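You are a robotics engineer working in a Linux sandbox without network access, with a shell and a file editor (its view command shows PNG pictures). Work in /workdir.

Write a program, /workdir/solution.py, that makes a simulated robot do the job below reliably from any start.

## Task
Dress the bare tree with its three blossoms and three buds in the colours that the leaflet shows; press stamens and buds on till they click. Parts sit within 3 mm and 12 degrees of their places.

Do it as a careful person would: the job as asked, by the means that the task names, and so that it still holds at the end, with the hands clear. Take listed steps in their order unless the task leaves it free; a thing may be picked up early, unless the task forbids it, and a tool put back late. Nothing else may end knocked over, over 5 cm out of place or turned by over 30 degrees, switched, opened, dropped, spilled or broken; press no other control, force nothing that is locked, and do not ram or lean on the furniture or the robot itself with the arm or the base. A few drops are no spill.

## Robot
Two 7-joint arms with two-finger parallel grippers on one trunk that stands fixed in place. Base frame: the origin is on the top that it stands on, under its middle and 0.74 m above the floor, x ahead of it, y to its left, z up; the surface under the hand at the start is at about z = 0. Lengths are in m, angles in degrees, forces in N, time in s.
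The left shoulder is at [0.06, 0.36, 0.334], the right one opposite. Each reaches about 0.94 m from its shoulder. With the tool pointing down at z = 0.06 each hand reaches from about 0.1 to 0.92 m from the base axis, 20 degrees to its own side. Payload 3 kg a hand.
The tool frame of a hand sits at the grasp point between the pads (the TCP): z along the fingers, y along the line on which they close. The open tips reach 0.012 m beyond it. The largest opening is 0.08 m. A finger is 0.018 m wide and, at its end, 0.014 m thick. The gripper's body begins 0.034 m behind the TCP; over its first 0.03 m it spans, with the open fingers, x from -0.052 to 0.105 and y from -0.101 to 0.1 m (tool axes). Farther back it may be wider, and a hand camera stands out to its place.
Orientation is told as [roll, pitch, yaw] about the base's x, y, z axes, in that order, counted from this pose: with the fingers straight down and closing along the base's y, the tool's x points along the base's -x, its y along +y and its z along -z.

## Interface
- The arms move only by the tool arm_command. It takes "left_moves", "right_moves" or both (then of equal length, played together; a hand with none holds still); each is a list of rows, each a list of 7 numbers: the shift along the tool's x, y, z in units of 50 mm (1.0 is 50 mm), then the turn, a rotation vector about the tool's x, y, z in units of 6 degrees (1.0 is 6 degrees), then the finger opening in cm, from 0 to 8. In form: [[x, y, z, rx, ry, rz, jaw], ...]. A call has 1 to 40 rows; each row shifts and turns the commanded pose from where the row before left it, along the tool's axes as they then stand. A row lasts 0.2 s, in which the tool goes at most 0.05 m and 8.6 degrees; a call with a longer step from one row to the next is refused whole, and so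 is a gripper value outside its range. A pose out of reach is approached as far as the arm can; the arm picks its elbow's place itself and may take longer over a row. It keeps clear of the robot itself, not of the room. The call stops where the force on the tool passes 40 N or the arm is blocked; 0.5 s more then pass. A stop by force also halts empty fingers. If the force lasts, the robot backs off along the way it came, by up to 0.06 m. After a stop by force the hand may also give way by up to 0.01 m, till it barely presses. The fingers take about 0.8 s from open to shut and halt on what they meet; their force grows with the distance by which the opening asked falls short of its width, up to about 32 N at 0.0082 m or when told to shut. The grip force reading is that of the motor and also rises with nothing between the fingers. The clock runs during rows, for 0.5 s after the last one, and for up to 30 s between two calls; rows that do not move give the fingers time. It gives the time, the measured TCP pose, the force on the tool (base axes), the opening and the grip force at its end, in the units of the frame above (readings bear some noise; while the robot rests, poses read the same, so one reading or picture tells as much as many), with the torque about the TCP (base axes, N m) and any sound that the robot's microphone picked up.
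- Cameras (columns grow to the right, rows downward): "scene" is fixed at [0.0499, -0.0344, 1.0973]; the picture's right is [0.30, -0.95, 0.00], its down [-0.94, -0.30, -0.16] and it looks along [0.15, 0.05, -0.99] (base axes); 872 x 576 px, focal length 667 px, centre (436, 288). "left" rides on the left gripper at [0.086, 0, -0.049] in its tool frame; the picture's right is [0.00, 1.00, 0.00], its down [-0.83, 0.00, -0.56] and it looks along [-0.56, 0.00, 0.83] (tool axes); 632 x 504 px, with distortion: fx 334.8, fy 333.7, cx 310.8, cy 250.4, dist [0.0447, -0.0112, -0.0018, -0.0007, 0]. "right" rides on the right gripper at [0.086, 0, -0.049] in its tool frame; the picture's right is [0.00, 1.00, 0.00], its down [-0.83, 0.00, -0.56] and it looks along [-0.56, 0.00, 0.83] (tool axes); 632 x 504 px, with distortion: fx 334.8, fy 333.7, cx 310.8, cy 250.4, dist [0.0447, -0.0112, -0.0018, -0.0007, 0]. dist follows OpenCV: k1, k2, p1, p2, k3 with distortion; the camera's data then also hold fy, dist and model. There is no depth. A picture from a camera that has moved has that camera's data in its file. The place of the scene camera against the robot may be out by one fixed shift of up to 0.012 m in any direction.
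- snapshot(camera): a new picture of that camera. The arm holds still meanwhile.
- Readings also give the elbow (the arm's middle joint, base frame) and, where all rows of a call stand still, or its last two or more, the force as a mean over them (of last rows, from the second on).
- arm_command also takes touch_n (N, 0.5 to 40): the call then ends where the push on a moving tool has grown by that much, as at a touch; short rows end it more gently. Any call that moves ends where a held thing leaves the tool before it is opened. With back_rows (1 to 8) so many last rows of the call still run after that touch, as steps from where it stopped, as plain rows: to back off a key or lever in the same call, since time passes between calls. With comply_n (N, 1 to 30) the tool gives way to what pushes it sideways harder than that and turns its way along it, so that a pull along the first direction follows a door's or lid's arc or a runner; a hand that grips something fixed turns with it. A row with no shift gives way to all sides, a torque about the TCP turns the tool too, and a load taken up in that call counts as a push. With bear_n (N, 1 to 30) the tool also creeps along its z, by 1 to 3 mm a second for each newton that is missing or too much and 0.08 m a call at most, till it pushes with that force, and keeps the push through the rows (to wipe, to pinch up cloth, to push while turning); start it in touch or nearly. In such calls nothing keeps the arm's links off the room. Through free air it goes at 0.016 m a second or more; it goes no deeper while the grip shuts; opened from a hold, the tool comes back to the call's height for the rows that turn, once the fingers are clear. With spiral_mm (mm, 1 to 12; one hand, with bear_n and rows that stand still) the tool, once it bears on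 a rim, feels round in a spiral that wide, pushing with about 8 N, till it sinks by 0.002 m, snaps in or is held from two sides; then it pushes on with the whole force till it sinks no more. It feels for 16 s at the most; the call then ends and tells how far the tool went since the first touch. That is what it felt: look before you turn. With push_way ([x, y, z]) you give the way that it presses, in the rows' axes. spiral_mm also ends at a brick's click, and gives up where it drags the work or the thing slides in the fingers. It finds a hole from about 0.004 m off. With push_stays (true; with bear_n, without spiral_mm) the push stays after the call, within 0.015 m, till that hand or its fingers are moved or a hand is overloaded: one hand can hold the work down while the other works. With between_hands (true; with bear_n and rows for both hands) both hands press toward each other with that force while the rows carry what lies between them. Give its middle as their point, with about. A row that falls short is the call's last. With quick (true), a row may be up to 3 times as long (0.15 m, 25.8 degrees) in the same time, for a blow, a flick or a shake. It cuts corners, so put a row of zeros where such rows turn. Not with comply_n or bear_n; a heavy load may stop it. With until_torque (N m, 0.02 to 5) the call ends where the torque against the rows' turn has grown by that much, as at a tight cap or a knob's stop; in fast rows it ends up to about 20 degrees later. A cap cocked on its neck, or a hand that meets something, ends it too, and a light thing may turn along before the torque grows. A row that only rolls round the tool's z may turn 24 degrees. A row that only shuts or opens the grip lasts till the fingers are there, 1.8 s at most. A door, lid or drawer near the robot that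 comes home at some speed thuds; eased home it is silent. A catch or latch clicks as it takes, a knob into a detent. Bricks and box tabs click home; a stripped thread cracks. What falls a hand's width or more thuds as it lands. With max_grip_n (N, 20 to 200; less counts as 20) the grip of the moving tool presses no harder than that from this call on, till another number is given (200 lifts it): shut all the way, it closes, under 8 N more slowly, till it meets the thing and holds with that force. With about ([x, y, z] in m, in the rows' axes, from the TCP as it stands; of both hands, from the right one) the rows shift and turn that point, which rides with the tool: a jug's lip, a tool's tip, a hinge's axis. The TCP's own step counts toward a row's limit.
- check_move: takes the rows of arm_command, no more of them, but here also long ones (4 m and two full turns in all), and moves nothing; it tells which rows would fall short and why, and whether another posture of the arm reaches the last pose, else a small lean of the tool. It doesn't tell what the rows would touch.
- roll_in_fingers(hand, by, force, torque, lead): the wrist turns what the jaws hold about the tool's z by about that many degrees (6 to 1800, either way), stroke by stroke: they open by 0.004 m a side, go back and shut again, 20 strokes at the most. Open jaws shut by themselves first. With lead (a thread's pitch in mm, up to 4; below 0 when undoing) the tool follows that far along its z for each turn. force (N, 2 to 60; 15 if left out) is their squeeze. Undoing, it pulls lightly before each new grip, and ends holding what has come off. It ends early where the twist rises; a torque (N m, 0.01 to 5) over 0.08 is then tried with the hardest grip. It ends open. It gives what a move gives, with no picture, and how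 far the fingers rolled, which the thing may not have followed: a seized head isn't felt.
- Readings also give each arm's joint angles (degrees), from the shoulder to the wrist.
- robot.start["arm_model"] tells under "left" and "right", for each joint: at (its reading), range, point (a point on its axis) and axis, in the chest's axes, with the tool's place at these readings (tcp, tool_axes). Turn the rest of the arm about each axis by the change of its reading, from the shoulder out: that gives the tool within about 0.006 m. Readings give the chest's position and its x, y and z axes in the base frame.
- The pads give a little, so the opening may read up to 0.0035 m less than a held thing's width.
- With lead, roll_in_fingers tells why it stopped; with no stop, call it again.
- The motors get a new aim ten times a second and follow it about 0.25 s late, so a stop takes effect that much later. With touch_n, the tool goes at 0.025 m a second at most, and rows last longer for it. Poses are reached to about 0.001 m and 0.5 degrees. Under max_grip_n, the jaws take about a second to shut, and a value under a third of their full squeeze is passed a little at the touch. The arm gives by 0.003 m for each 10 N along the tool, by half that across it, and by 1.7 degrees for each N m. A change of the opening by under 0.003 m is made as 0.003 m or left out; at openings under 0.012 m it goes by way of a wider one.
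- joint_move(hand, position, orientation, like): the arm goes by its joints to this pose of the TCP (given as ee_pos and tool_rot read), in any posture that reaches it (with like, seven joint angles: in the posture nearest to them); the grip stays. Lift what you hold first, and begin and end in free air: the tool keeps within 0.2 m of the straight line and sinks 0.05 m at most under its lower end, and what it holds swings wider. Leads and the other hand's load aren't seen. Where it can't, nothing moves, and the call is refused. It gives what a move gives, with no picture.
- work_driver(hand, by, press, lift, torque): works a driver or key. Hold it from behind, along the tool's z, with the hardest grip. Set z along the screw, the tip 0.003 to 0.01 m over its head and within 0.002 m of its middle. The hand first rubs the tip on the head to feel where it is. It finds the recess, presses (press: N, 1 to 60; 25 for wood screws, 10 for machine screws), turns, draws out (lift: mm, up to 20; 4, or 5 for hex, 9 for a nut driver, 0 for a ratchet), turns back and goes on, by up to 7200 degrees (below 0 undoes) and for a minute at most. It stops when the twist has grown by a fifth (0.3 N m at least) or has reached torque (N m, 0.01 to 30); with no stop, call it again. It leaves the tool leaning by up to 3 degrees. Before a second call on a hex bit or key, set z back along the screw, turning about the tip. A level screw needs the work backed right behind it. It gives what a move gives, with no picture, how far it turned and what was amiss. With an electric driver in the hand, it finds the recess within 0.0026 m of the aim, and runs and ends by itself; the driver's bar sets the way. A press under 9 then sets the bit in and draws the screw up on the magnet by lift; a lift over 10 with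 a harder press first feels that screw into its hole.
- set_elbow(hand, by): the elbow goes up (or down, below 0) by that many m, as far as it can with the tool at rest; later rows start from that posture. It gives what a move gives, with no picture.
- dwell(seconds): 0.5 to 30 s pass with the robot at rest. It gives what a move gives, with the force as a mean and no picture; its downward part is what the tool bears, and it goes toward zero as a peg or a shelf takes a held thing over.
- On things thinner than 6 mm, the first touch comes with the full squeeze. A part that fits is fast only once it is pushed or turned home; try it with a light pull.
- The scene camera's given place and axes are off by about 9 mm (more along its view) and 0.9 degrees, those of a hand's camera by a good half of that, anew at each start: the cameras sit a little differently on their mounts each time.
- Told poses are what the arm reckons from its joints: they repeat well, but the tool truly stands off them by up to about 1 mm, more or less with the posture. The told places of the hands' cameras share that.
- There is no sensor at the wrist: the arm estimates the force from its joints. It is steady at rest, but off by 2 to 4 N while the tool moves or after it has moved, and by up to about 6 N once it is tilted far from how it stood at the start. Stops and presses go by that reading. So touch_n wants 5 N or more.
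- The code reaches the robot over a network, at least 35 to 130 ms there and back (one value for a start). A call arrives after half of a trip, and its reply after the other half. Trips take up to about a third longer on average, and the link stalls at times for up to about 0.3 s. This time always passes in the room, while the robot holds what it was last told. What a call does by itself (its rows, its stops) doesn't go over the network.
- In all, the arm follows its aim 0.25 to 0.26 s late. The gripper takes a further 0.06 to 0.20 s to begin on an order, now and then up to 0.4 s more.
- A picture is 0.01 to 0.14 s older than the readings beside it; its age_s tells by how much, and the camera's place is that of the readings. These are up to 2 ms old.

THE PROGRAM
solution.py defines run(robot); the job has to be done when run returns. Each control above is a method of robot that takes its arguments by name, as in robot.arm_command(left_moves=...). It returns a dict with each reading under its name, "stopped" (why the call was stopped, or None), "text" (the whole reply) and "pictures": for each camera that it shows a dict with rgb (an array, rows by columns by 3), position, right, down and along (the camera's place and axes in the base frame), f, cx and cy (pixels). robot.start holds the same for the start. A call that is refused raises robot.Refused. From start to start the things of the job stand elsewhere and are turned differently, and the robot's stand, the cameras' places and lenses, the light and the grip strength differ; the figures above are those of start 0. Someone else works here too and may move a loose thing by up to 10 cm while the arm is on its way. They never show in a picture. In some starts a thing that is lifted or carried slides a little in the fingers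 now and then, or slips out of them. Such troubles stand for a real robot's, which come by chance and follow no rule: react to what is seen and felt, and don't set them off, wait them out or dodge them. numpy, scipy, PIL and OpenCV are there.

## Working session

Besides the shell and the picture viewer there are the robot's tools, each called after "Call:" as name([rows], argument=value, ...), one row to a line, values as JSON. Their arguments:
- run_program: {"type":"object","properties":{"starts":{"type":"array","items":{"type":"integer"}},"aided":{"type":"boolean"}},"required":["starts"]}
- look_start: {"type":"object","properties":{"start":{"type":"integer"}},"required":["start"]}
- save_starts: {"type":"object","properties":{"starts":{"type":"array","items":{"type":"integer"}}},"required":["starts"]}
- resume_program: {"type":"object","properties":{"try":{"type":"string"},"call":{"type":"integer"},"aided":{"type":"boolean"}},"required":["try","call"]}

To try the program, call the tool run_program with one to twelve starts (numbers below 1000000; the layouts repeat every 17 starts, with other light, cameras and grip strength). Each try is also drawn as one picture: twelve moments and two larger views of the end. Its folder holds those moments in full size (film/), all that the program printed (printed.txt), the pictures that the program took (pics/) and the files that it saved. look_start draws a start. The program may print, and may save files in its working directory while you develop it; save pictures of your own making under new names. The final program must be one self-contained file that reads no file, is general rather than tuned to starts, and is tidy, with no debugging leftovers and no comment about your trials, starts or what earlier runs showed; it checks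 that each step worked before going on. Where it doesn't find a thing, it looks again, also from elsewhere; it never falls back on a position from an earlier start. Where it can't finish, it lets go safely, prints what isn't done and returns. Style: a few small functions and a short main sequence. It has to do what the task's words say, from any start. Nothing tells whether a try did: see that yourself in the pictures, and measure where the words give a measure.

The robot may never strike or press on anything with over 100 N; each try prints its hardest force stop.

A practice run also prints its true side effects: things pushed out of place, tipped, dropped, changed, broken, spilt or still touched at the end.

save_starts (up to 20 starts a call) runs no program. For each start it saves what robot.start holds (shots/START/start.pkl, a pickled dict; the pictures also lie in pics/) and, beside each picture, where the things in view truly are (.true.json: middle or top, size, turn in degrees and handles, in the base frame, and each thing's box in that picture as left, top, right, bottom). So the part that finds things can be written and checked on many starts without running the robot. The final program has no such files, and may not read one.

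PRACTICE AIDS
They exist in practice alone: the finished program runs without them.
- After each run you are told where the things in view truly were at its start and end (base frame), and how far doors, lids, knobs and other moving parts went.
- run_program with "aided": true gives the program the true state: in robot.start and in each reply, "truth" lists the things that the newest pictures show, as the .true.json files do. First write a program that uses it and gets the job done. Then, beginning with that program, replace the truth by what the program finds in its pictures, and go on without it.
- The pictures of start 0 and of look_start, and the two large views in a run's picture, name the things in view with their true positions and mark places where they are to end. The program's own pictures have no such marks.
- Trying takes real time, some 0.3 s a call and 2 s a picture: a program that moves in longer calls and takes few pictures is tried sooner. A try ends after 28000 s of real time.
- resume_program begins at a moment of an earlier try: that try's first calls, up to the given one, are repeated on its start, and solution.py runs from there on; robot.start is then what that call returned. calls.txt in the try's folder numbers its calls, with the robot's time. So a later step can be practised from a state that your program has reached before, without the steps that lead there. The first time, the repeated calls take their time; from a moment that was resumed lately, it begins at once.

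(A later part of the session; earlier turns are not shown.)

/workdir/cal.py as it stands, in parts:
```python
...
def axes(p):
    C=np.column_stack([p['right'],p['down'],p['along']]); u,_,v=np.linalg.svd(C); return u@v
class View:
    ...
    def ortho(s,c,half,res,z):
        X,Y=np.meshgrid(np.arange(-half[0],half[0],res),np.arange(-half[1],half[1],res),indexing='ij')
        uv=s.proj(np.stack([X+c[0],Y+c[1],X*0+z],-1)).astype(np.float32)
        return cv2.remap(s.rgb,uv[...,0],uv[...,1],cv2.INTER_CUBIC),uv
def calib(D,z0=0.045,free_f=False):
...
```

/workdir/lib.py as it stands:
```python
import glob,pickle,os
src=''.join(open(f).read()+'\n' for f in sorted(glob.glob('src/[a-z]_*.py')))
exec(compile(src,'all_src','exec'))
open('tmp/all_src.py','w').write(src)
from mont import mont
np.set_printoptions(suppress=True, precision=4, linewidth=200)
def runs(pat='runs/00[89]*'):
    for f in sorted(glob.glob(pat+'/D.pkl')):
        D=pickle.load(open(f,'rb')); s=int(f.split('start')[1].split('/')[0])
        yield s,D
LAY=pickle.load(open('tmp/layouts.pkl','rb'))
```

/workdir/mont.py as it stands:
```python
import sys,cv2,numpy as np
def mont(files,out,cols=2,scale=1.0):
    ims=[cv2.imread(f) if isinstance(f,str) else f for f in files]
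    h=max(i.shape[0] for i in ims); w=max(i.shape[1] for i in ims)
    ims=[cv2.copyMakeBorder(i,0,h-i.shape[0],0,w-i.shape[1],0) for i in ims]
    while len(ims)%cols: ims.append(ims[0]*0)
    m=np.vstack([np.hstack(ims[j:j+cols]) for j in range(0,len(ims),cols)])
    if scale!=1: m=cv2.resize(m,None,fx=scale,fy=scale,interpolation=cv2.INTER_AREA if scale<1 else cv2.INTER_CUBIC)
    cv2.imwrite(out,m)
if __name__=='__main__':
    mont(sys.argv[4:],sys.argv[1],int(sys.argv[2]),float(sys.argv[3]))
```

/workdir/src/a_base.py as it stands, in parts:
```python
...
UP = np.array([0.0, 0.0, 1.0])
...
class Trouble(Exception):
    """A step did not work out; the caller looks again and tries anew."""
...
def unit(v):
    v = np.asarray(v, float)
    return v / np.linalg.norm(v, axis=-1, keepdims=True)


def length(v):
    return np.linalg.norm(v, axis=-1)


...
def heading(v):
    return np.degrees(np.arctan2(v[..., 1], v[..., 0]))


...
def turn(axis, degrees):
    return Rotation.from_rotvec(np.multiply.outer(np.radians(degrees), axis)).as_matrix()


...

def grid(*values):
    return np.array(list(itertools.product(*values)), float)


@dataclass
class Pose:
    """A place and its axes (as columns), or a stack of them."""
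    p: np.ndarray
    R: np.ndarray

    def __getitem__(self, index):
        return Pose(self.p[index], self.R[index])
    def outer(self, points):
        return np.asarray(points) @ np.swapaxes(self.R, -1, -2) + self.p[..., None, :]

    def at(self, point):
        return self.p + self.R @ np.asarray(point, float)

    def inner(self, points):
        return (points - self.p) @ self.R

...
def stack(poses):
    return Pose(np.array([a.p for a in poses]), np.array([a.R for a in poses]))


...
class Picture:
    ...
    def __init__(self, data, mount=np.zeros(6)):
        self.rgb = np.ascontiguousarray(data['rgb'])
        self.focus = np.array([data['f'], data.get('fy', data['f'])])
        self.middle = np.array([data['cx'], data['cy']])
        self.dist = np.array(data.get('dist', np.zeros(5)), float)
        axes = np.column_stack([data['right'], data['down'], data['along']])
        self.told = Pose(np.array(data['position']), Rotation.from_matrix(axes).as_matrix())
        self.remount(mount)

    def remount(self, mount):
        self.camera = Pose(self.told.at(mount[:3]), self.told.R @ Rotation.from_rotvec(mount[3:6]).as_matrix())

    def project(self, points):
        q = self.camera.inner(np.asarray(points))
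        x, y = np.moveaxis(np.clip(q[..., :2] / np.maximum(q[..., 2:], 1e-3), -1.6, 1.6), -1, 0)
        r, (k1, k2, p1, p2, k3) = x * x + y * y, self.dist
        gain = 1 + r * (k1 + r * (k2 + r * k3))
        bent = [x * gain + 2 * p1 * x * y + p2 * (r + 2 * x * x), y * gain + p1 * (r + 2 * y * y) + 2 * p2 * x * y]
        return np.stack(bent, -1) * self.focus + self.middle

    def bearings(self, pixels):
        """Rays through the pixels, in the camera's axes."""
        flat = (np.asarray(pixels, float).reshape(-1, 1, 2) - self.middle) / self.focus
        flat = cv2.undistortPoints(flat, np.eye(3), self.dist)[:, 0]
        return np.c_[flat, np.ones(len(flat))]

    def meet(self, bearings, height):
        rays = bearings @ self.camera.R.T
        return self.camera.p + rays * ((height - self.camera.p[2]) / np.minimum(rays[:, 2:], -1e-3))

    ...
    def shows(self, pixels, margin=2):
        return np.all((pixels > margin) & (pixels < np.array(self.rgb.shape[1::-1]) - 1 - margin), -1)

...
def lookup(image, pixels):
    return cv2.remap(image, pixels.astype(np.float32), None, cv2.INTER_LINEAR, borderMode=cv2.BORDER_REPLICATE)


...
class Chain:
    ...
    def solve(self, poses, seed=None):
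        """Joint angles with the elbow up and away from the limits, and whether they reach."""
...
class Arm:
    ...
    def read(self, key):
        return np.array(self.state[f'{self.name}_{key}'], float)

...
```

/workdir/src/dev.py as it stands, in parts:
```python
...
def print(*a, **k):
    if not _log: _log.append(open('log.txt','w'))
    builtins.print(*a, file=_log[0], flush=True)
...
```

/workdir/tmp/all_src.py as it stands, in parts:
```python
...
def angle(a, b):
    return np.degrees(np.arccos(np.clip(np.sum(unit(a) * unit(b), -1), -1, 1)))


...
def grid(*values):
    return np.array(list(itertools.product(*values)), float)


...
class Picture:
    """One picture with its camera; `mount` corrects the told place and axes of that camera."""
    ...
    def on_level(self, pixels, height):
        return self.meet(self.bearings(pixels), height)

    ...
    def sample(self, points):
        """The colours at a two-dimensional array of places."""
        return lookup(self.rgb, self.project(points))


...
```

View /workdir/tmp/m.png

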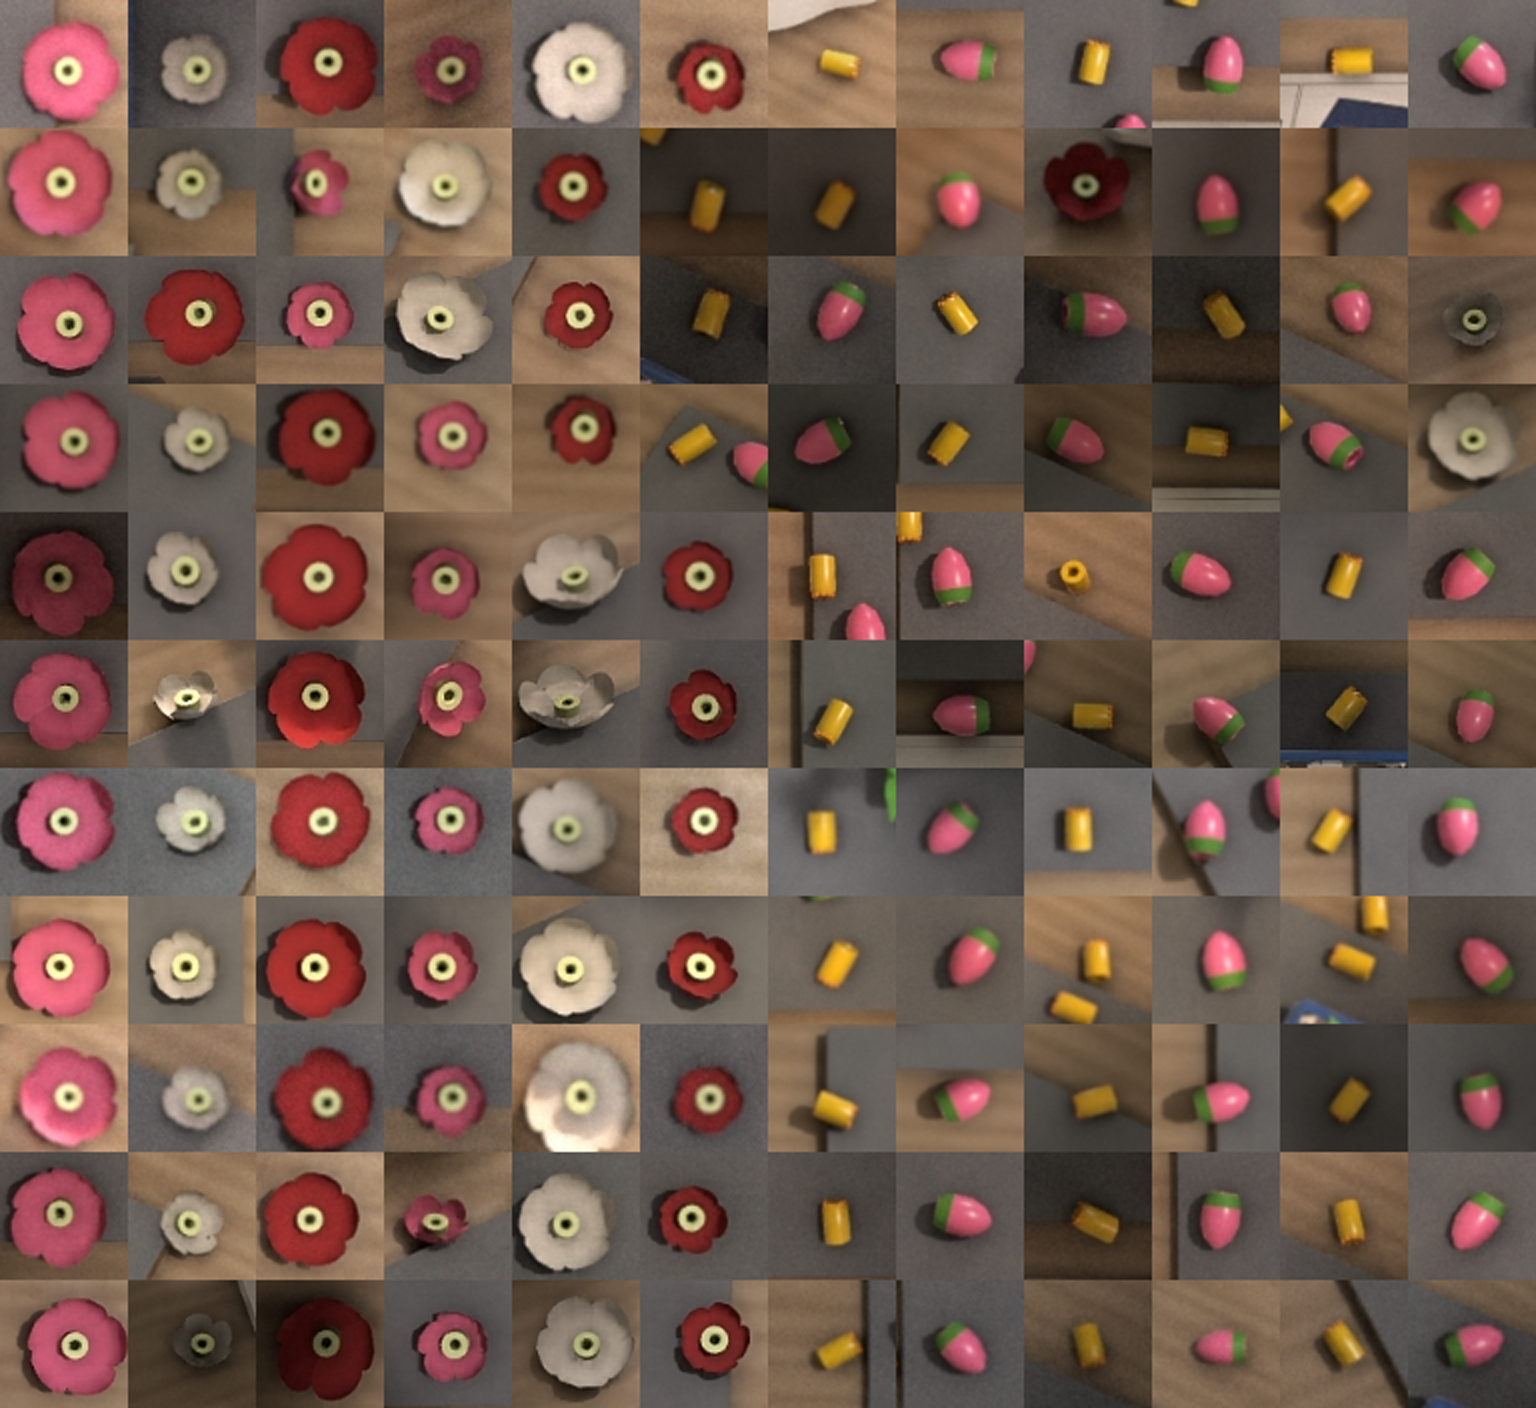

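```bash
cd /workdir && cat > t.py <<'E'
from lib import *
import cal
D=dict(runs())[230]
tr=np.array([t for t in LAY[230%17] if t['name']=='bare tree'][0]['centre']); print(tr,[t for t in LAY[230%17] if 'board' in t['name'] or 'leafl' in t['name']])
d=[a for a in D if a['tag']=='cal' and a['h']=='left']
cal.View.ortho.__defaults__=None
o=cal.View.ortho
cal.View.ortho=lambda s,c,half,res,z:o(s,tr[:2],half,res,z)
x,r,M=cal.calib(d); print(x)
ims=[]
for k,z in((3,0.049),(4,0.049),(1,0.049)):
    p=Picture(d[k]['pic'],x)
    g=grid(np.arange(-0.08,0.08,0.0004)+tr[0],np.arange(-0.14,0.14,0.0004)+tr[1],[z]).reshape(400,-1,3)
    im=p.sample(g)[...,::-1].copy()
    for i in range(0,400,25): cv2.line(im,(0,i),(8,i),(0,255,255))
    for i in range(0,700,25): cv2.line(im,(i,0),(i,8),(0,255,255))
    ims.append(im)
ims.append(d[5]['pic']['rgb'][:400,:,::-1])
mont(ims,'tmp/m.png',2,1)
E
python t.py
```

```text
[ 0.322 -0.03   0.087] [{'name': 'blossom tree leaflet', 'centre': [0.631, -0.052, 0.133], 'size': [0.42, 0.193, 0.265], 'yaw': -91.0, 'tilt': 0, 'foot_top_z': [0.0, 0.265], 'box': [393, 46, 686, 295]}, {'name': 'grey project board', 'centre': [0.35, -0.03, 0.005], 'size': [0.76, 0.3, 0.009], 'yaw': -90.0, 'tilt': 0, 'foot_top_z': [0.0, 0.009], 'box': [202, 206, 721, 530]}]
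[ 0.0037 -0.0027 -0.0118  0.0006  0.0039 -0.0043  0.0461  0.    ]
```

View /workdir/tmp/m.png

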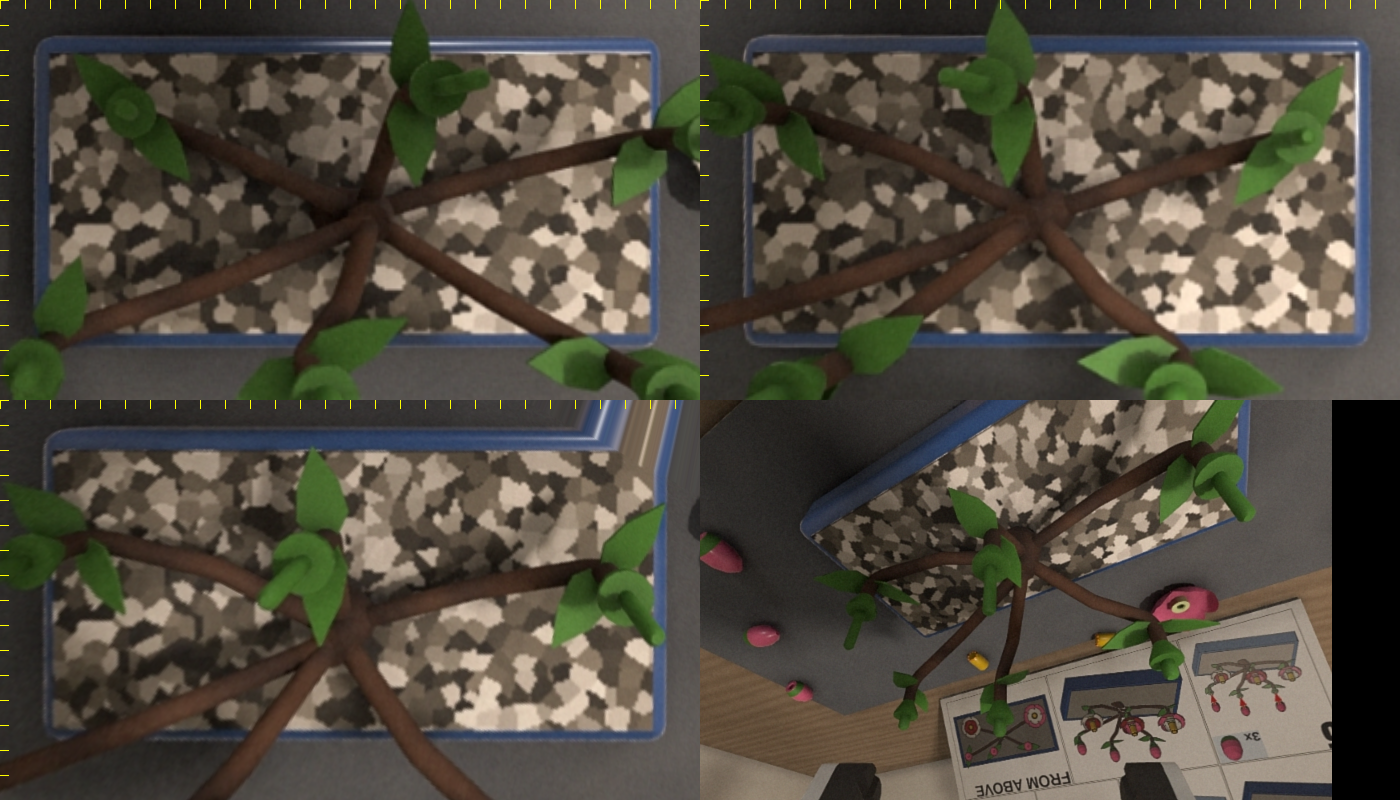

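```bash
cd /workdir && python - <<'E'
import re
s=open('src/a_base.py').read()
s=s.replace('''    def at(self, point):''','''    def moved(self, change):
        """Shifted by change[:3] and turned by the rotation vector change[3:], in its own axes."""
        return Pose(self.at(change[:3]), self.R @ Rotation.from_rotvec(change[3:6]).as_matrix())

    def at(self, point):''')
s=s.replace('''        self.remount(mount)

    def remount(self, mount):
        self.camera = Pose(self.told.at(mount[:3]), self.told.R @ Rotation.from_rotvec(mount[3:6]).as_matrix())
''','''        self.camera = self.told.moved(mount)
''')
s=s.replace("self.rgb = np.ascontiguousarray(data['rgb'])","self.rgb = cv2.GaussianBlur(np.asarray(data['rgb'], np.float32), (0, 0), 0.6)")
s=s.replace('''def grid(*values):
    return np.array(list(itertools.product(*values)), float)
''','''def grid(*values):
    return np.stack(np.meshgrid(*values, indexing='ij'), -1).astype(float)


def table(*values):
    return grid(*values).reshape(-1, len(values))


def span(half, step):
    return step * np.arange(-round(half / step), round(half / step) + 1)
''')
open('src/a_base.py','w').write(s.rstrip()+'\n\n')
E
cat > src/b_fit.py <<'E'
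# ---------------------------------------------------------------- fitting shapes to pictures

def tints(rgb):
    """Red and blue against green, as logarithms that shade leaves nearly alone."""
    red, green, blue = np.moveaxis(np.log(rgb + 6), -1, 0)
    return red - green, blue - green


def blueness(rgb):
    red, blue = tints(rgb)
    return blue - red


def greenness(rgb):
    return -np.maximum(*tints(rgb))


def turned_body(profile):
    """Points on a body of revolution about z, from (radius, height) pairs."""
    radius, height = np.repeat(profile, 48, 0).T
    around = np.tile(np.arange(48) * np.pi / 24, len(profile))
    return np.c_[radius * np.cos(around), radius * np.sin(around), height]


def corners(half):
    return table([-1, 1], [-1, 1], [-1, 1]) * half


def outline(picture, points):
    """Evenly spread places on the silhouette of a convex body, and their outward normals."""
    pixels = picture.project(points)
    hull = cv2.convexHull(pixels.astype(np.float32), returnPoints=False)[:, 0]
    chords = pixels[np.roll(hull, -1)] - pixels[hull] + 1e-9
    run = np.r_[0, np.cumsum(length(chords))]
    stops = np.linspace(0, run[-1], int(np.clip(run[-1] / 1.5, 12, 240)), endpoint=False)
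    k = np.searchsorted(run, stops, 'right') - 1
    share = ((stops - run[k]) / length(chords[k]))[:, None]
    return points[hull[k]] * (1 - share) + points[np.roll(hull, -1)[k]] * share, unit(chords[k, ::-1] * [1, -1])


def edges(picture, score, pixels, normals, reach):
    """How far along each normal the score falls most steeply, and by how much."""
    steps = span(reach + 2, 0.5)
    values = score(lookup(picture.rgb, pixels[:, None] + steps[:, None] * normals[:, None]))
    falls = values[:, :-6] - values[:, 6:]
    k, i = np.argmax(falls[:, 1:-1], 1) + 1, np.arange(len(pixels))
    before, fall, after = falls[i, k - 1], falls[i, k], falls[i, k + 1]
    fine = np.clip((before - after) / np.minimum(before - 2 * fall + after, -1e-6), -2, 2) / 4
    return steps[3:-3][k] + fine, np.where(picture.shows(pixels), fall, 0)


def fit_outline(pictures, body, score, contrast, start, spread, reaches=(8, 5, 3, 2, 1.5)):
    """Move a convex body till its silhouette lies on the score's edges.

    `spread` is the likely error of `start` along and about its own axes. Gives the pose and
    the share of the silhouette that found an edge.
    """
    change, prior = np.zeros(6), np.diag(1 / np.r_[spread[:3], np.radians(spread[3:])].clip(1e-7) ** 2)
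    for reach in reaches:
        pose, slopes, gaps, seen = start.moved(change), [], [], []
        nudged = stack([start.moved(change + 1e-5 * step) for step in np.eye(6)])
        for picture in pictures:
            points, normals = outline(picture, pose.outer(body))
            pixels = picture.project(points)
            gap, fall = edges(picture, score, pixels, normals, reach)
            motion = picture.project(nudged.outer(pose.inner(points))) - pixels
            slopes.append((np.sum(motion * normals, -1).T / 1e-5)[fall > contrast])
            gaps.append(gap[fall > contrast])
            seen.append(picture.shows(pixels).sum())
        slope, gap, step = np.concatenate(slopes), np.concatenate(gaps), np.zeros(6)
        for _ in range(4):
            weighted = 0.5 * slope.T / (1 + ((gap - slope @ step) / (0.3 * reach)) ** 2)
            step = np.linalg.solve(weighted @ slope + prior, weighted @ gap - prior @ change)
        change = change + step
    return start.moved(change), np.sum(abs(gap - slope @ step) < 0.8) / max(sum(seen), 20)


# ---------------------------------------------------------------- the tree

GRAVEL_HALF = np.array([0.057, 0.122, 0.0])
GRAVEL_LEVEL = 0.046


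def level_pose(x, y, z, yaw=0.0):
    return Pose(np.array([x, y, z], float), turn(UP, yaw))


def top_view(picture, places):
    """Colours on a grid of places, and where the picture shows them past its open fingers."""
    pixels = picture.project(places)
    free = (pixels[..., 1] < 345) | (abs(pixels[..., 0] - picture.middle[0]) < 110)
    return lookup(picture.rgb, pixels), picture.shows(pixels) & free


def best_rectangle(evidence, places, half, yaws):
    """The level pose of the rectangle that has most evidence inside and least around it."""
    step = places[1, 0, 0] - places[0, 0, 0]
    offsets = grid(*[span(length(half) + 0.03, step)] * 2, [0])[:, :, 0]
    found = []
    for yaw in yaws:
        beyond = np.max(abs(offsets @ turn(UP, yaw))[..., :2] - half[:2], -1)
        inside, around = beyond < 0, (beyond > 0) & (beyond < 0.03)
        response = cv2.filter2D(evidence, -1, inside / inside.sum() - around / around.sum(),
                                borderType=cv2.BORDER_CONSTANT)
        found.append((response.max(), yaw, *places.reshape(-1, 3)[response.argmax()]))
    response, yaw, *place = max(found)
    return level_pose(*place, yaw), response


def find_pot(pictures):
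    """The pose of the speckled gravel bed, or None."""
    places = grid(span(0.36, 0.002) + 0.35, span(0.55, 0.002), [GRAVEL_LEVEL])[:, :, 0]
    speckled, seen = 0, 0.01
    for picture in pictures:
        colours, shown = top_view(picture, places)
        light = np.log(colours.sum(-1) + 20)
        grain = cv2.medianBlur(abs(light - cv2.blur(light, (5, 5))), 5)
        speckled, seen = speckled + (grain > 0.05) * shown, seen + shown
    pot, response = best_rectangle(speckled / seen, places, GRAVEL_HALF, range(-90, 90, 5))
    return pot if response > 0.3 else None


def fit_pot(pictures, pot):
    return fit_outline(pictures, corners(GRAVEL_HALF), lambda rgb: -blueness(rgb), 0.2, pot,
                       [0.02, 0.02, 0, 0, 0, 5], (24, 16, 10, 6, 3, 2))


def pebbles(picture, pot, margin=0.015):
    """Bearings and descriptors of marks on the gravel."""
    places = pot.outer(grid(*[span(half + margin, 0.0004) for half in GRAVEL_HALF[:2]], [0])[:, :, 0])
    colours, shown = top_view(picture, places)
    grey = np.clip(colours.mean(-1), 0, 255).astype(np.uint8)
    marks, descriptors = cv2.SIFT_create(contrastThreshold=0.03).detectAndCompute(grey, shown.astype(np.uint8))
    if len(marks) < 10:
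        return np.zeros((0, 3)), np.zeros((0, 128), np.float32)
    return picture.bearings(picture.project(lookup(places, cv2.KeyPoint_convert(marks)[None])[0])), descriptors


def pair_up(first, second):
    pairs = cv2.BFMatcher().knnMatch(first, second, k=2) if min(len(first), len(second)) > 1 else []
    return np.array([(a.queryIdx, a.trainIdx) for a, b in pairs if a.distance < 0.7 * b.distance], int).reshape(-1, 2).T


def calibrate(pictures, pot):
    """The camera's mount and the gravel's level that make all views of the gravel agree."""
    marks, links = [pebbles(picture, pot) for picture in pictures], []
    for (one, (rays, signs)), (two, (others, counter)) in itertools.combinations(zip(pictures, marks), 2):
        i, k = pair_up(signs, counter)
        if len(i) >= 15:
            flat = [1000 * picture.meet(b, pot.p[2])[:, :2] for picture, b in ((one, rays[i]), (two, others[k]))]
            agree = cv2.findHomography(*flat, cv2.RANSAC, 0.5)[1][:, 0] > 0
            links += [(one, rays[i][agree], two, others[k][agree])] if agree.sum() >= 12 else []
    if len(links) < 6:
        raise Trouble('the gravel is not seen well enough to calibrate a camera')

    def gaps(x):
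        for picture in pictures:
            picture.camera = picture.told.moved(x)
        return np.concatenate([one.meet(a, x[6]) - two.meet(b, x[6]) for one, a, two, b in links])[:, :2].ravel()

    best = least_squares(gaps, np.r_[np.zeros(6), pot.p[2]], loss='soft_l1', f_scale=0.0003, x_scale=0.001).x
    return best[:6], best[6], np.median(abs(gaps(best)))

E
cat > t.py <<'E'
from lib import *
import time
C={}
for s,D in runs():
    tr=np.array([t for t in LAY[s%17] if t['name']=='bare tree'][0]['centre'])
    t0=time.time(); P=[Picture(d['pic']) for d in D if d['tag']=='survey']
    pot=find_pot(P); print(s,tr,pot.p-tr*[1,1,0],heading(pot.R[:,0]),round(time.time()-t0,2))
    for h in('left','right'):
        P=[Picture(d['pic']) for d in D if d['tag']=='cal' and d['h']==h]
        if not P: continue
        t0=time.time(); m,z,e=calibrate(P,pot); p2,q=fit_pot(P,Pose(np.r_[pot.p[:2],z],pot.R))
        print('   ',h,m[:3]*1000,np.degrees(m[3:]),round(z*1000,2),round(e*1000,2),(p2.p-tr*[1,1,0])*1000,heading(p2.R[:,0]).round(2),q.round(2),round(time.time()-t0,2))
        C[s,h]=(m,p2.p,p2.R)
pickle.dump(C,open('tmp/C.pkl','wb'))
E
python t.py
```

```text
17 [ 0.322 -0.13   0.087] [-0.002  0.006  0.046] 5.0 0.51
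    left [ 1.4607 -2.5859  3.8402] [ 0.0604 -0.3351 -0.0587] 45.17 0.16 [-2.0958  1.5628 45.1669] 0.18 0.58 0.5
    right [-3.9755  2.106  -3.7788] [ 0.0929  0.0821 -0.4899] 45.99 0.1 [-1.9098  0.9567 45.9856] 0.05 0.62 0.52
23 [0.322 0.07  0.087] [-0.006  0.004  0.046] 0.0 0.47
    left [ 2.8125 -0.5571 -4.6886] [-0.7157 -0.1464 -0.0214] 45.15 0.12 [-2.6558  0.4556 45.145 ] 0.06 0.57 0.51
    right [ 0.0204 -4.2693  4.1206] [ 0.1441 -0.1122 -0.0671] 46.52 0.13 [-2.3005 -0.3126 46.5168] -0.07 0.54 0.52
103 [0.322 0.02  0.087] [-0.002  0.002  0.046] 5.0 0.46
    left [  1.0219  -0.4967 -12.322 ] [-0.3171 -0.0343  0.0847] 45.36 0.15 [-2.5088 -0.4911 45.3643] 0.01 0.68 0.54
    right [-2.8925  0.6346  3.3616] [-0.6341 -0.1227 -0.6686] 45.57 0.12 [-2.4134  0.0884 45.5721] 0.06 0.57 0.5
121 [0.322 0.07  0.087] [-0.006  0.012  0.046] 0.0 0.47
    left [-1.4812  2.4838 -9.5829] [-0.4059 -0.1573  0.1321] 44.75 0.17 [-2.2787  0.4443 44.7502] 0.13 0.55 0.48
    right [ 6.3032  2.6822 -1.2508] [-0.0848  0.0828  0.108 ] 46.21 0.17 [-3.0617  0.4238 46.215 ] 0.13 0.64 0.48
139 [0.322 0.02  0.087] [ 0.004 -0.002  0.046] 0.0 0.45
    left [0.44   0.2951 5.3572] [-0.2333  0.2985  0.4905] 45.74 0.09 [-1.8937  0.1101 45.7389] -0.06 0.64 0.5
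    right [2.0821 3.4721 4.3782] [0.355  0.7334 0.1796] 46.61 0.11 [-2.1008  0.4264 46.6123] 0.11 0.65 0.51
157 [0.322 0.07  0.087] [0.006 0.    0.046] 0.0 0.45
    left [  2.2684   5.6222 -10.38  ] [0.465  0.022  0.1819] 45.21 0.09 [-2.3205  0.3242 45.2074] 0.06 0.68 0.51
    right [ 0.857  -3.2087 -5.6183] [ 0.615  -0.1403  0.2227] 46.15 0.09 [-2.5884  0.7699 46.1505] 0.01 0.64 0.52
175 [ 0.322 -0.03   0.087] [-0.002 -0.004  0.046] -5.0 0.46
    left [-0.9435  4.362  -4.7111] [-0.4354  0.154  -0.0908] 46.14 0.15 [-1.8548  0.7932 46.1404] 0.35 0.55 0.52
    right [ 0.1131  4.6085 -2.5993] [0.3812 0.9176 0.4621] 46.09 0.17 [-2.1248 -0.3972 46.0892] -0.07 0.59 0.48
194 [ 0.272 -0.03   0.087] [0.004 0.002 0.046] 5.0 0.47
    left [ 3.7521 -0.872   2.1121] [ 0.357  -0.0306  0.4585] 44.98 0.21 [-1.9773 -0.143  44.9781] -0.03 0.63 0.48
    right [-3.7836 -0.7767  5.0606] [-0.0836 -0.1613 -0.1979] 45.5 0.24 [-2.4719 -0.4332 45.4952] 0.16 0.54 0.5
212 [0.322 0.07  0.087] [0.006 0.004 0.046] 0.0 0.46
    left [-3.9343 -3.0421 -4.7998] [0.3868 0.298  0.0205] 45.48 0.12 [-2.2877 -0.1043 45.4814] 0.11 0.52 0.47
    right [ -2.9958  -4.6463 -10.7925] [0.5256 0.131  0.2771] 46.43 0.11 [-2.6973  0.4258 46.4294] 0.11 0.59 0.47
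230 [ 0.322 -0.03   0.087] [0.002 0.002 0.046] -5.0 0.45
    left [  3.6711  -2.714  -11.8599] [ 0.0312  0.2257 -0.2538] 46.14 0.16 [-2.7891  0.6144 46.1433] 0.01 0.6 0.52
    right [2.4034 0.1653 4.6052] [ 0.0992 -0.5187  0.3027] 46.52 0.15 [-2.2754  0.5599 46.5218] -0.08 0.64 0.5
248 [ 0.322 -0.03   0.087] [0.004 0.006 0.046] 5.0 0.46
    left [-3.7701  1.7536  3.9426] [ 0.0088 -0.1908 -0.4703] 45.47 0.21 [-1.8562 -0.6199 45.4691] -0.26 0.57 0.54
    right [  1.3432  -4.211  -12.525 ] [-0.2674 -0.3848  0.5338] 45.49 0.15 [-2.5121 -0.2553 45.4931] -0.32 0.53 0.44
```

```bash
cd /workdir && python - <<'E'
s=open('src/b_fit.py').read()
s=s.replace("def fit_outline(pictures, body, score,","def fit_outline(pictures, bodies, score,")
s=s.replace('"""Move a convex body till its silhouette lies on the score\'s edges.','"""Move a thing made of convex bodies till its silhouette lies on the score\'s edges.')
s=s.replace("        for picture in pictures:\n            points, normals = outline","        for picture, body in itertools.product(pictures, bodies):\n            points, normals = outline")
s=s.replace("fit_outline(pictures, corners(GRAVEL_HALF),","fit_outline(pictures, [corners(GRAVEL_HALF)],")
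open('src/b_fit.py','w').write(s)
E
cat >> lib.py <<'E'
def draw(p,pose,bodies,half=40,scale=3,col=(255,255,0),centre=None):
    uv=p.project(pose.p if centre is None else centre); M=np.array([[scale,0,scale*(half-uv[0])],[0,scale,scale*(half-uv[1])]])
    im=cv2.warpAffine(np.clip(p.rgb[...,::-1]*1.3,0,255).astype(np.uint8),M,(2*half*scale,)*2,flags=cv2.INTER_CUBIC)
    for b in bodies:
        pts,_=outline(p,pose.outer(b))
        for q in p.project(pts)@M[:,:2].T+M[:,2]:
            x,y=np.round(q).astype(int)
            if 0<=x<len(im) and 0<=y<len(im): im[y,x]=col
    return im
E
cat > t.py <<'E'
from lib import *
C=pickle.load(open('tmp/C.pkl','rb'))
pegs=np.array([(-22,92,113),(-36,4,127),(-30,-84,107),(44,58,143),(40,-34,155),(40,-108,135)])/1000-[0,0,0.046]
cal=turned_body([(0.0039,-0.011),(0.0082,0)])
B=[[turned_body([(0.0024,0.002),(0.0024,0.025),(0.0016,0.026)]),cal]]*3+[[turned_body([(0.0033,0.002),(0.0033,0.008),(0.0024,0.009)]),cal]]*3
out=[];ims=[]
for s,D in runs():
    for h in('left','right'):
        m,p,R=C[s,h]; pot=Pose(p,R)
        P=[Picture(d['pic'],m) for d in D if d['tag']=='cal' and d['h']==h]
        r=[]
        for k in range(6):
            pose,q=fit_outline(P,B[k],greenness,0.15,pot.moved(np.r_[pegs[k],0,0,0]),[0.003,0.003,0.003,0,0,0],(5,3,2,1.5))
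            r.append(np.r_[(pot.inner(pose.p)-pegs[k])*1000,q])
            if s==17 and h=='left' and k in(0,2,4): ims+=[draw(a,pose,B[k],centre=pose.at([0,0,0.005])) for a in P]
        out.append(r)
out=np.array(out); print(out.mean(0).round(2)); print(out.std(0).round(2)); print(abs(out-out.mean(0)).max(0).round(2))
mont(ims,'tmp/m.png',6,1)
E
python t.py
```

```text
[[ 0.04 -0.   -0.07  0.5 ]
 [ 0.03  0.03 -0.27  0.38]
 [-0.01  0.07 -0.16  0.41]
 [-0.02 -0.03  0.21  0.46]
 [ 0.03 -0.02  0.    0.4 ]
 [-0.05  0.18 -0.02  0.42]]
[[0.18 0.37 0.2  0.05]
 [0.16 0.28 0.31 0.04]
 [0.1  0.19 0.33 0.07]
 [0.16 0.37 0.32 0.05]
 [0.17 0.35 0.36 0.04]
 [0.25 0.24 0.42 0.05]]
[[0.39 0.97 0.43 0.11]
 [0.43 0.57 0.75 0.1 ]
 [0.18 0.56 0.68 0.16]
 [0.28 0.8  0.68 0.09]
 [0.48 0.69 0.81 0.07]
 [0.58 0.5  0.94 0.09]]
```

View /workdir/tmp/m.png

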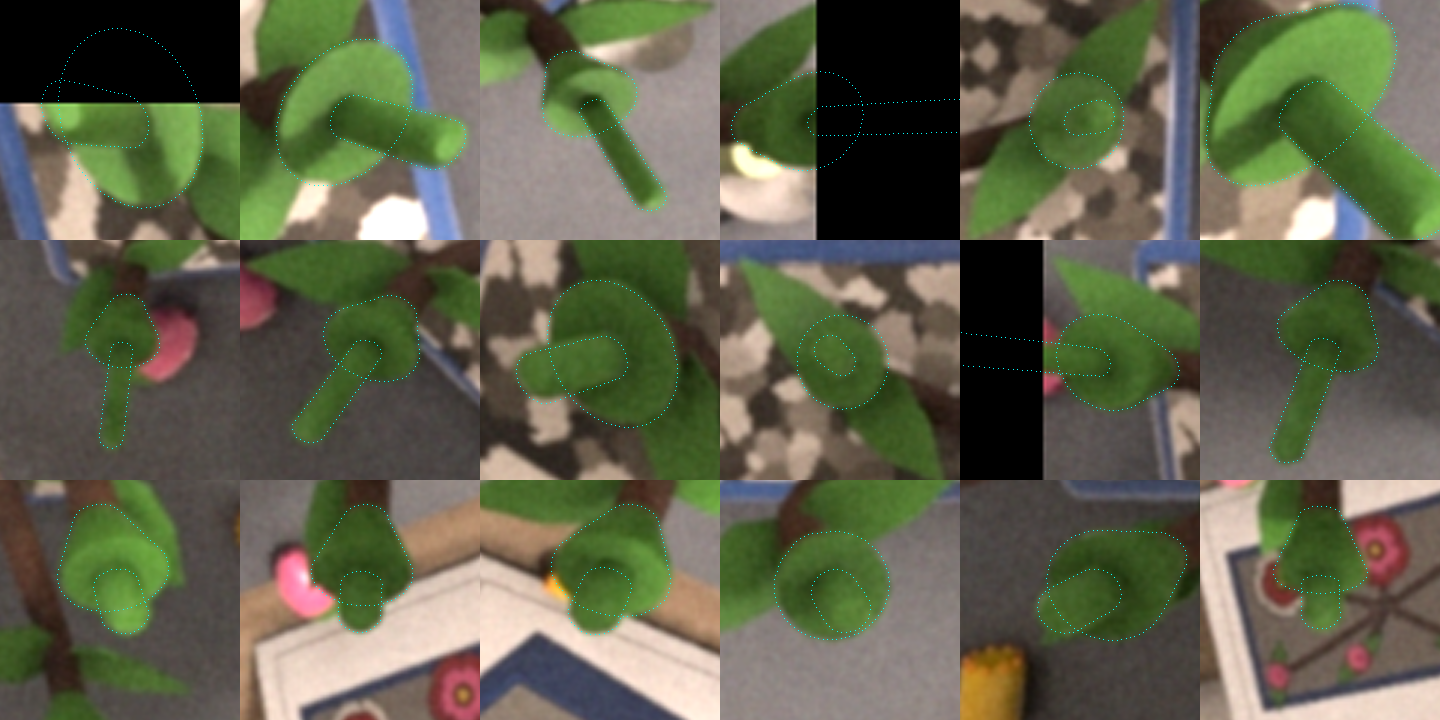

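```bash
cd /workdir && cat > t.py <<'E'
from lib import *
C=pickle.load(open('tmp/C.pkl','rb'))
def frames(p):
    blue=(blueness(p.rgb)>0.15).astype(np.uint8)
    cs,hi=cv2.findContours(blue,cv2.RETR_CCOMP,cv2.CHAIN_APPROX_NONE)
    for c,h in zip(cs,hi[0]):
        if h[3]<0 and h[2]>=0 and cv2.contourArea(c)>1500:
            q=cv2.approxPolyDP(cv2.convexHull(c),0.03*cv2.arcLength(c,True),True)[:,0]
            if len(q)==4: yield q
ims=[]
for s,D in runs():
    lf=[t for t in LAY[s%17] if 'leaflet' in t['name']][0]
    L=level_pose(*lf['centre'][:2],0,lf['yaw']+90)
    Q=[]
    for d in D:
        p=Picture(d['pic'],C[s,d['h']][0])
        for q in frames(p):
            w=p.on_level(q,0.04)
            if w[:,0].min()>L.p[0]-0.15:
                w2=L.inner(w); o=np.argsort(w2[:,0]); o=np.r_[o[:2][np.argsort(w2[o[:2],1])],o[2:][np.argsort(w2[o[2:],1])]]
                Q.append((p,q[o],d['tag']))
    pts=[]
    for k in range(4):
        A=0;b=0
        for p,q,_ in Q:
            r=unit(p.bearings(q[k])[0]@p.camera.R.T); M=np.eye(3)-np.outer(r,r); A=A+M; b=b+M@p.camera.p
        pts.append(L.inner(np.linalg.solve(A,b)) if len(Q)>1 else np.zeros(3))
    print(s,len(Q),''.join(a[2][0] for a in Q),(np.array(pts)*1000).round().astype(int).tolist())
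    if s in(17,23,157,248):
        d=[d for d in D if d['tag']=='leaf'][0]; p=Picture(d['pic'],C[s,'right'][0]); ims.append(cv2.resize(d['pic']['rgb'][140:320,180:450,::-1],None,fx=2,fy=2,interpolation=cv2.INTER_CUBIC))
mont(ims,'tmp/m.png',2,1)
E
python t.py
```

```text
Traceback (most recent call last):
  File "/workdir/t.py", line 17, in <module>
    for q in frames(p):
             ~~~~~~^^^
  File "/workdir/t.py", line 6, in frames
    for c,h in zip(cs,hi[0]):
                      ~~^^^
TypeError: 'NoneType' object is not subscriptable
```

View /workdir/tmp/m.png

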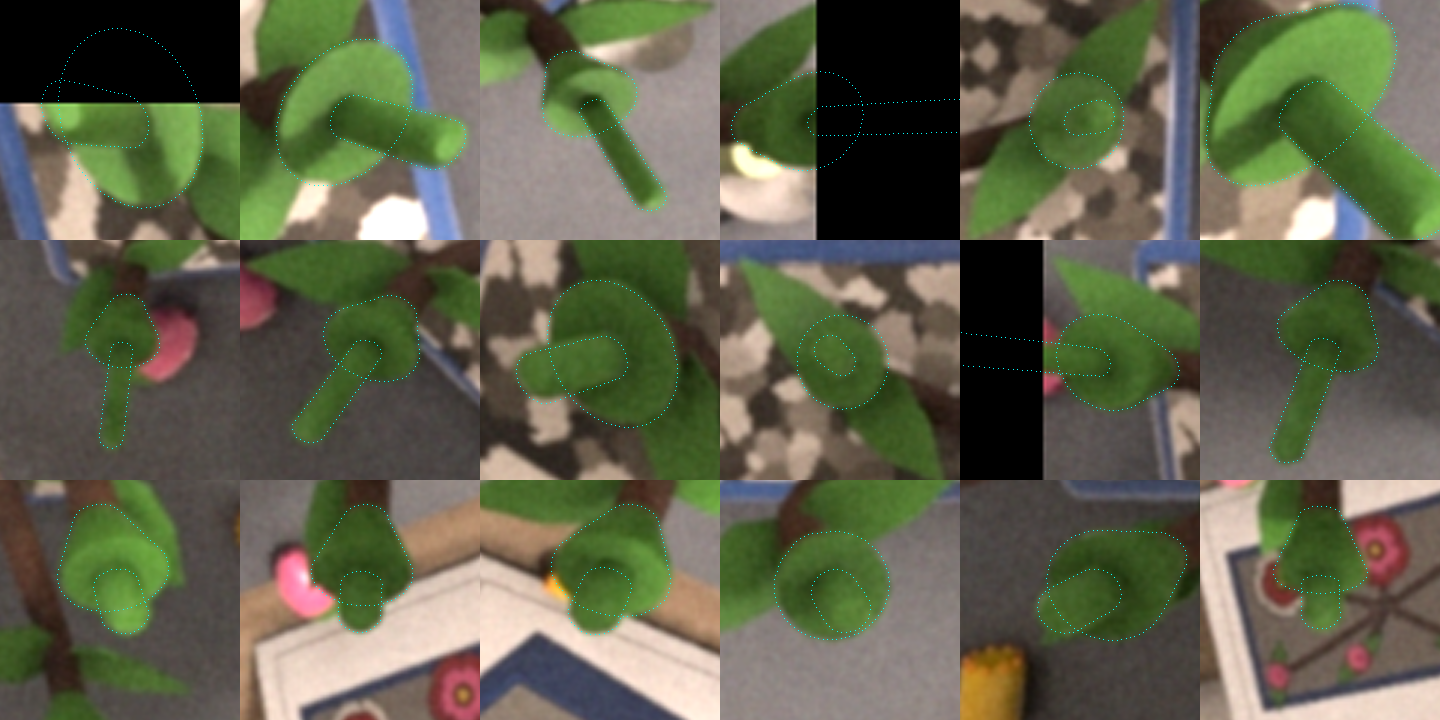

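```bash
cd /workdir && sed -i 's/for c,h in zip(cs,hi\[0\]):/for c,h in zip(cs,hi[0] if cs else []):/; s/blueness(p.rgb)>0.15/blueness(p.rgb)>0.05/' t.py && python t.py
```

```text
17 1 l [[0, 0, 0], [0, 0, 0], [0, 0, 0], [0, 0, 0]]
23 1 c [[0, 0, 0], [0, 0, 0], [0, 0, 0], [0, 0, 0]]
103 0  [[0, 0, 0], [0, 0, 0], [0, 0, 0], [0, 0, 0]]
121 0  [[0, 0, 0], [0, 0, 0], [0, 0, 0], [0, 0, 0]]
139 0  [[0, 0, 0], [0, 0, 0], [0, 0, 0], [0, 0, 0]]
157 1 l [[0, 0, 0], [0, 0, 0], [0, 0, 0], [0, 0, 0]]
175 0  [[0, 0, 0], [0, 0, 0], [0, 0, 0], [0, 0, 0]]
194 0  [[0, 0, 0], [0, 0, 0], [0, 0, 0], [0, 0, 0]]
212 0  [[0, 0, 0], [0, 0, 0], [0, 0, 0], [0, 0, 0]]
230 1 l [[0, 0, 0], [0, 0, 0], [0, 0, 0], [0, 0, 0]]
248 0  [[0, 0, 0], [0, 0, 0], [0, 0, 0], [0, 0, 0]]
```

View /workdir/tmp/m.png

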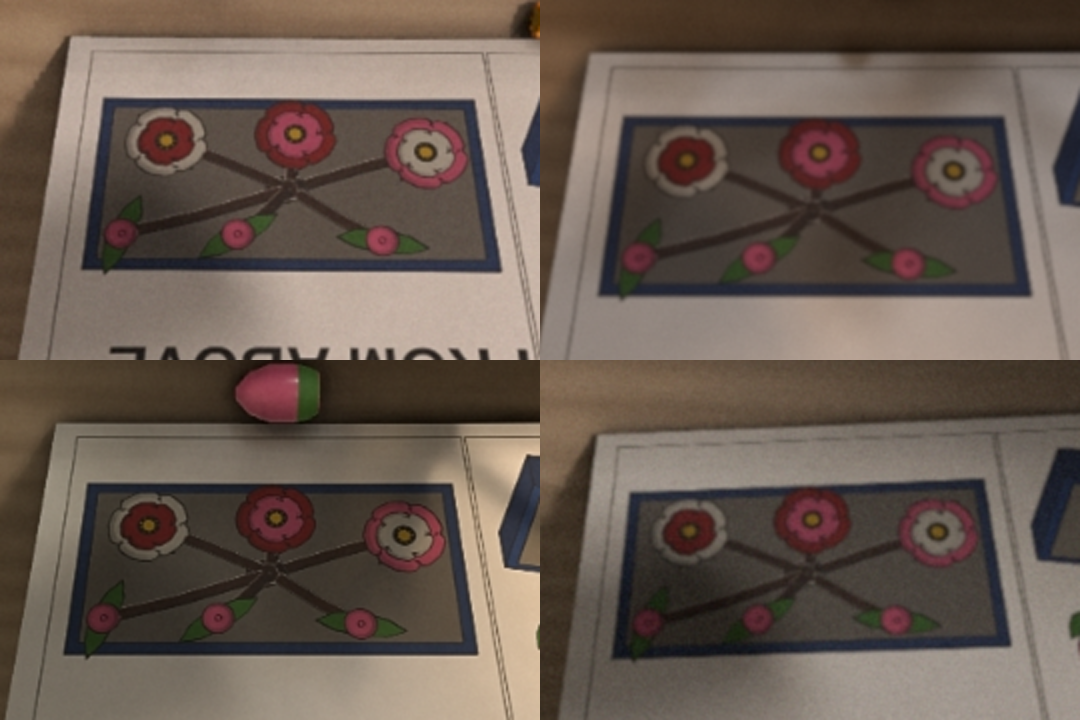

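```bash
cd /workdir && python - <<'E'
s=open('t.py').read()
s=s.replace("    cs,hi=","    blue=cv2.morphologyEx(blue,cv2.MORPH_CLOSE,np.ones((9,9)))\n    cs,hi=").replace("h[3]<0 and h[2]>=0 and cv2.contourArea(c)>1500","h[3]<0 and cv2.contourArea(cv2.convexHull(c))>1500")
s=s.replace("if w[:,0].min()>L.p[0]-0.15:","if w[:,0].min()>L.p[0]-0.15 and abs(L.inner(w)[:,1].mean()+0.135)<0.02 and np.ptp(w[:,1])>0.11 and w[:,0].max()<L.p[0]+0.03 and p.shows(q,5).all():")
open('t.py','w').write(s)
E
python t.py
```

```text
17 2 sl [[-82, -192, 35], [-319, -249, 593], [-49, -191, 90], [-48, -56, 87]]
23 1 l [[0, 0, 0], [0, 0, 0], [0, 0, 0], [0, 0, 0]]
103 2 sl [[-83, -193, 35], [-81, -58, 27], [-54, -191, 94], [-52, -60, 91]]
121 2 sl [[-81, -193, 35], [-87, -62, 43], [-49, -193, 90], [-55, -61, 97]]
139 2 sl [[-86, -189, 42], [-82, -58, 36], [-53, -191, 94], [-48, -57, 88]]
157 2 sl [[-81, -193, 31], [-94, -67, 56], [-47, -193, 87], [-56, -62, 97]]
175 2 sl [[-82, -193, 34], [-81, -59, 36], [-48, -193, 89], [-49, -59, 90]]
194 0  [[0, 0, 0], [0, 0, 0], [0, 0, 0], [0, 0, 0]]
212 2 sl [[-82, -192, 34], [-95, -67, 59], [-52, -191, 92], [-62, -65, 103]]
230 1 l [[0, 0, 0], [0, 0, 0], [0, 0, 0], [0, 0, 0]]
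248 2 sl [[-77, -196, 23], [-87, -61, 45], [-41, -197, 79], [-55, -62, 98]]
```

```bash
cd /workdir && cat > t.py <<'E'
from lib import *
C=pickle.load(open('tmp/C.pkl','rb'))
dark=lambda rgb:-np.log(rgb[...,0]+6)
for half in([0.0325,0.0675,0],[0.0332,0.067,0],[0.033,0.0665,0]):
  o=[]
  for s,D in runs():
    lf=[t for t in LAY[s%17] if 'leaflet' in t['name']][0]
    L=level_pose(*lf['centre'][:2],0,lf['yaw']+90)
    st=L.moved([-0.0655,-0.1255,0.0625,0,np.radians(-60),0])
    P=[Picture(d['pic'],C[s,d['h']][0]) for d in D]
    P=[p for p in P if top_view(p,st.outer(corners(half))[None])[1].all()]
    f,q=fit_outline(P,[corners(half)],dark,0.4,st,[0.01,0.01,0.01,3,3,3],(5,3,2,1.5))
    o.append(np.r_[L.inner(f.p)*1000,angle(f.R[:,0],UP),heading(f.R[:,1])-lf['yaw']-180,q,len(P)])
  print(np.mean(o,0),np.std(o,0))
E
python t.py
```

```text
[ -65.6517 -125.2308   61.6461   34.5665   -0.3113    0.614     4.1818] [1.1968 0.9143 0.9983 0.8536 0.2745 0.0564 0.575 ]
[ -65.3833 -125.0355   60.6258   32.6579   -0.8162    0.6095    4.1818] [1.2868 1.0374 1.0515 0.7238 0.5226 0.041  0.575 ]
[ -65.7957 -124.4904   61.1031   32.9263   -1.2256    0.5656    4.1818] [1.3374 1.0796 1.0161 0.7591 0.836  0.0405 0.575 ]
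```

```bash
cd /workdir && cat > t.py <<'E'
from lib import *
C=pickle.load(open('tmp/C.pkl','rb'))
dark=lambda rgb:-np.log(rgb[...,0]+6)
data=[]
for s,D in runs():
    lf=[t for t in LAY[s%17] if 'leaflet' in t['name']][0]
    L=level_pose(*lf['centre'][:2],0,lf['yaw']+90)
    st=L.moved([-0.0655,-0.1255,0.0625,0,np.radians(-60),0])
    P=[Picture(d['pic'],C[s,d['h']][0]) for d in D]
    data.append((L,[p for p in P if top_view(p,st.outer(corners([0.033,0.068,0]))[None])[1].all()]))
for hx,hy in table([0.0325,0.0335,0.0345],[0.0675,0.0682,0.069]):
  o=[]
  for L,P in data:
    st=L.moved([-0.0655,-0.1255,0.0625,0,np.radians(-60),0])
    f,q=fit_outline(P,[corners([hx,hy,0])],dark,0.4,st,[0.01,0.01,0.01,3,3,3],(5,3,2,1.5))
    o.append(np.r_[L.inner(f.p)*1000,angle(f.R[:,0],UP),heading(f.R[:,1])-heading(L.R[:,1]),q])
  print(hx,hy,np.mean(o,0).round(2),np.std(o,0).round(2))
E
python t.py
```

```text
0.0325 0.0675 [ -65.63 -125.25   61.64   34.63   -0.28    0.62] [1.25 0.95 1.01 0.98 0.31 0.04]
0.0325 0.0682 [ -65.48 -125.53   61.43   34.69    0.07    0.64] [1.19 0.81 0.91 0.91 0.22 0.04]
0.0325 0.069 [ -65.31 -125.71   61.25   34.8     0.56    0.6 ] [1.17 0.83 0.92 0.87 0.31 0.04]
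0.0335 0.0675 [ -65.01 -125.58   60.05   32.05   -0.46    0.7 ] [1.33 1.06 1.06 0.91 0.34 0.06]
0.0335 0.0682 [ -64.81 -125.82   59.82   32.05   -0.01    0.74] [1.24 0.94 0.93 0.82 0.23 0.06]
0.0335 0.069 [ -64.51 -126.19   59.48   32.23    0.46    0.72] [1.15 0.89 0.84 0.75 0.26 0.07]
0.0345 0.0675 [ -64.71 -125.87   59.25   29.33   -0.63    0.76] [1.42 1.08 1.13 0.88 0.36 0.08]
0.0345 0.0682 [ -64.57 -125.96   59.1    29.4    -0.07    0.8 ] [1.4  0.94 1.09 0.84 0.26 0.09]
0.0345 0.069 [ -64.26 -126.37   58.76   29.62    0.41    0.81] [1.31 1.1  0.97 0.78 0.3  0.07]
```

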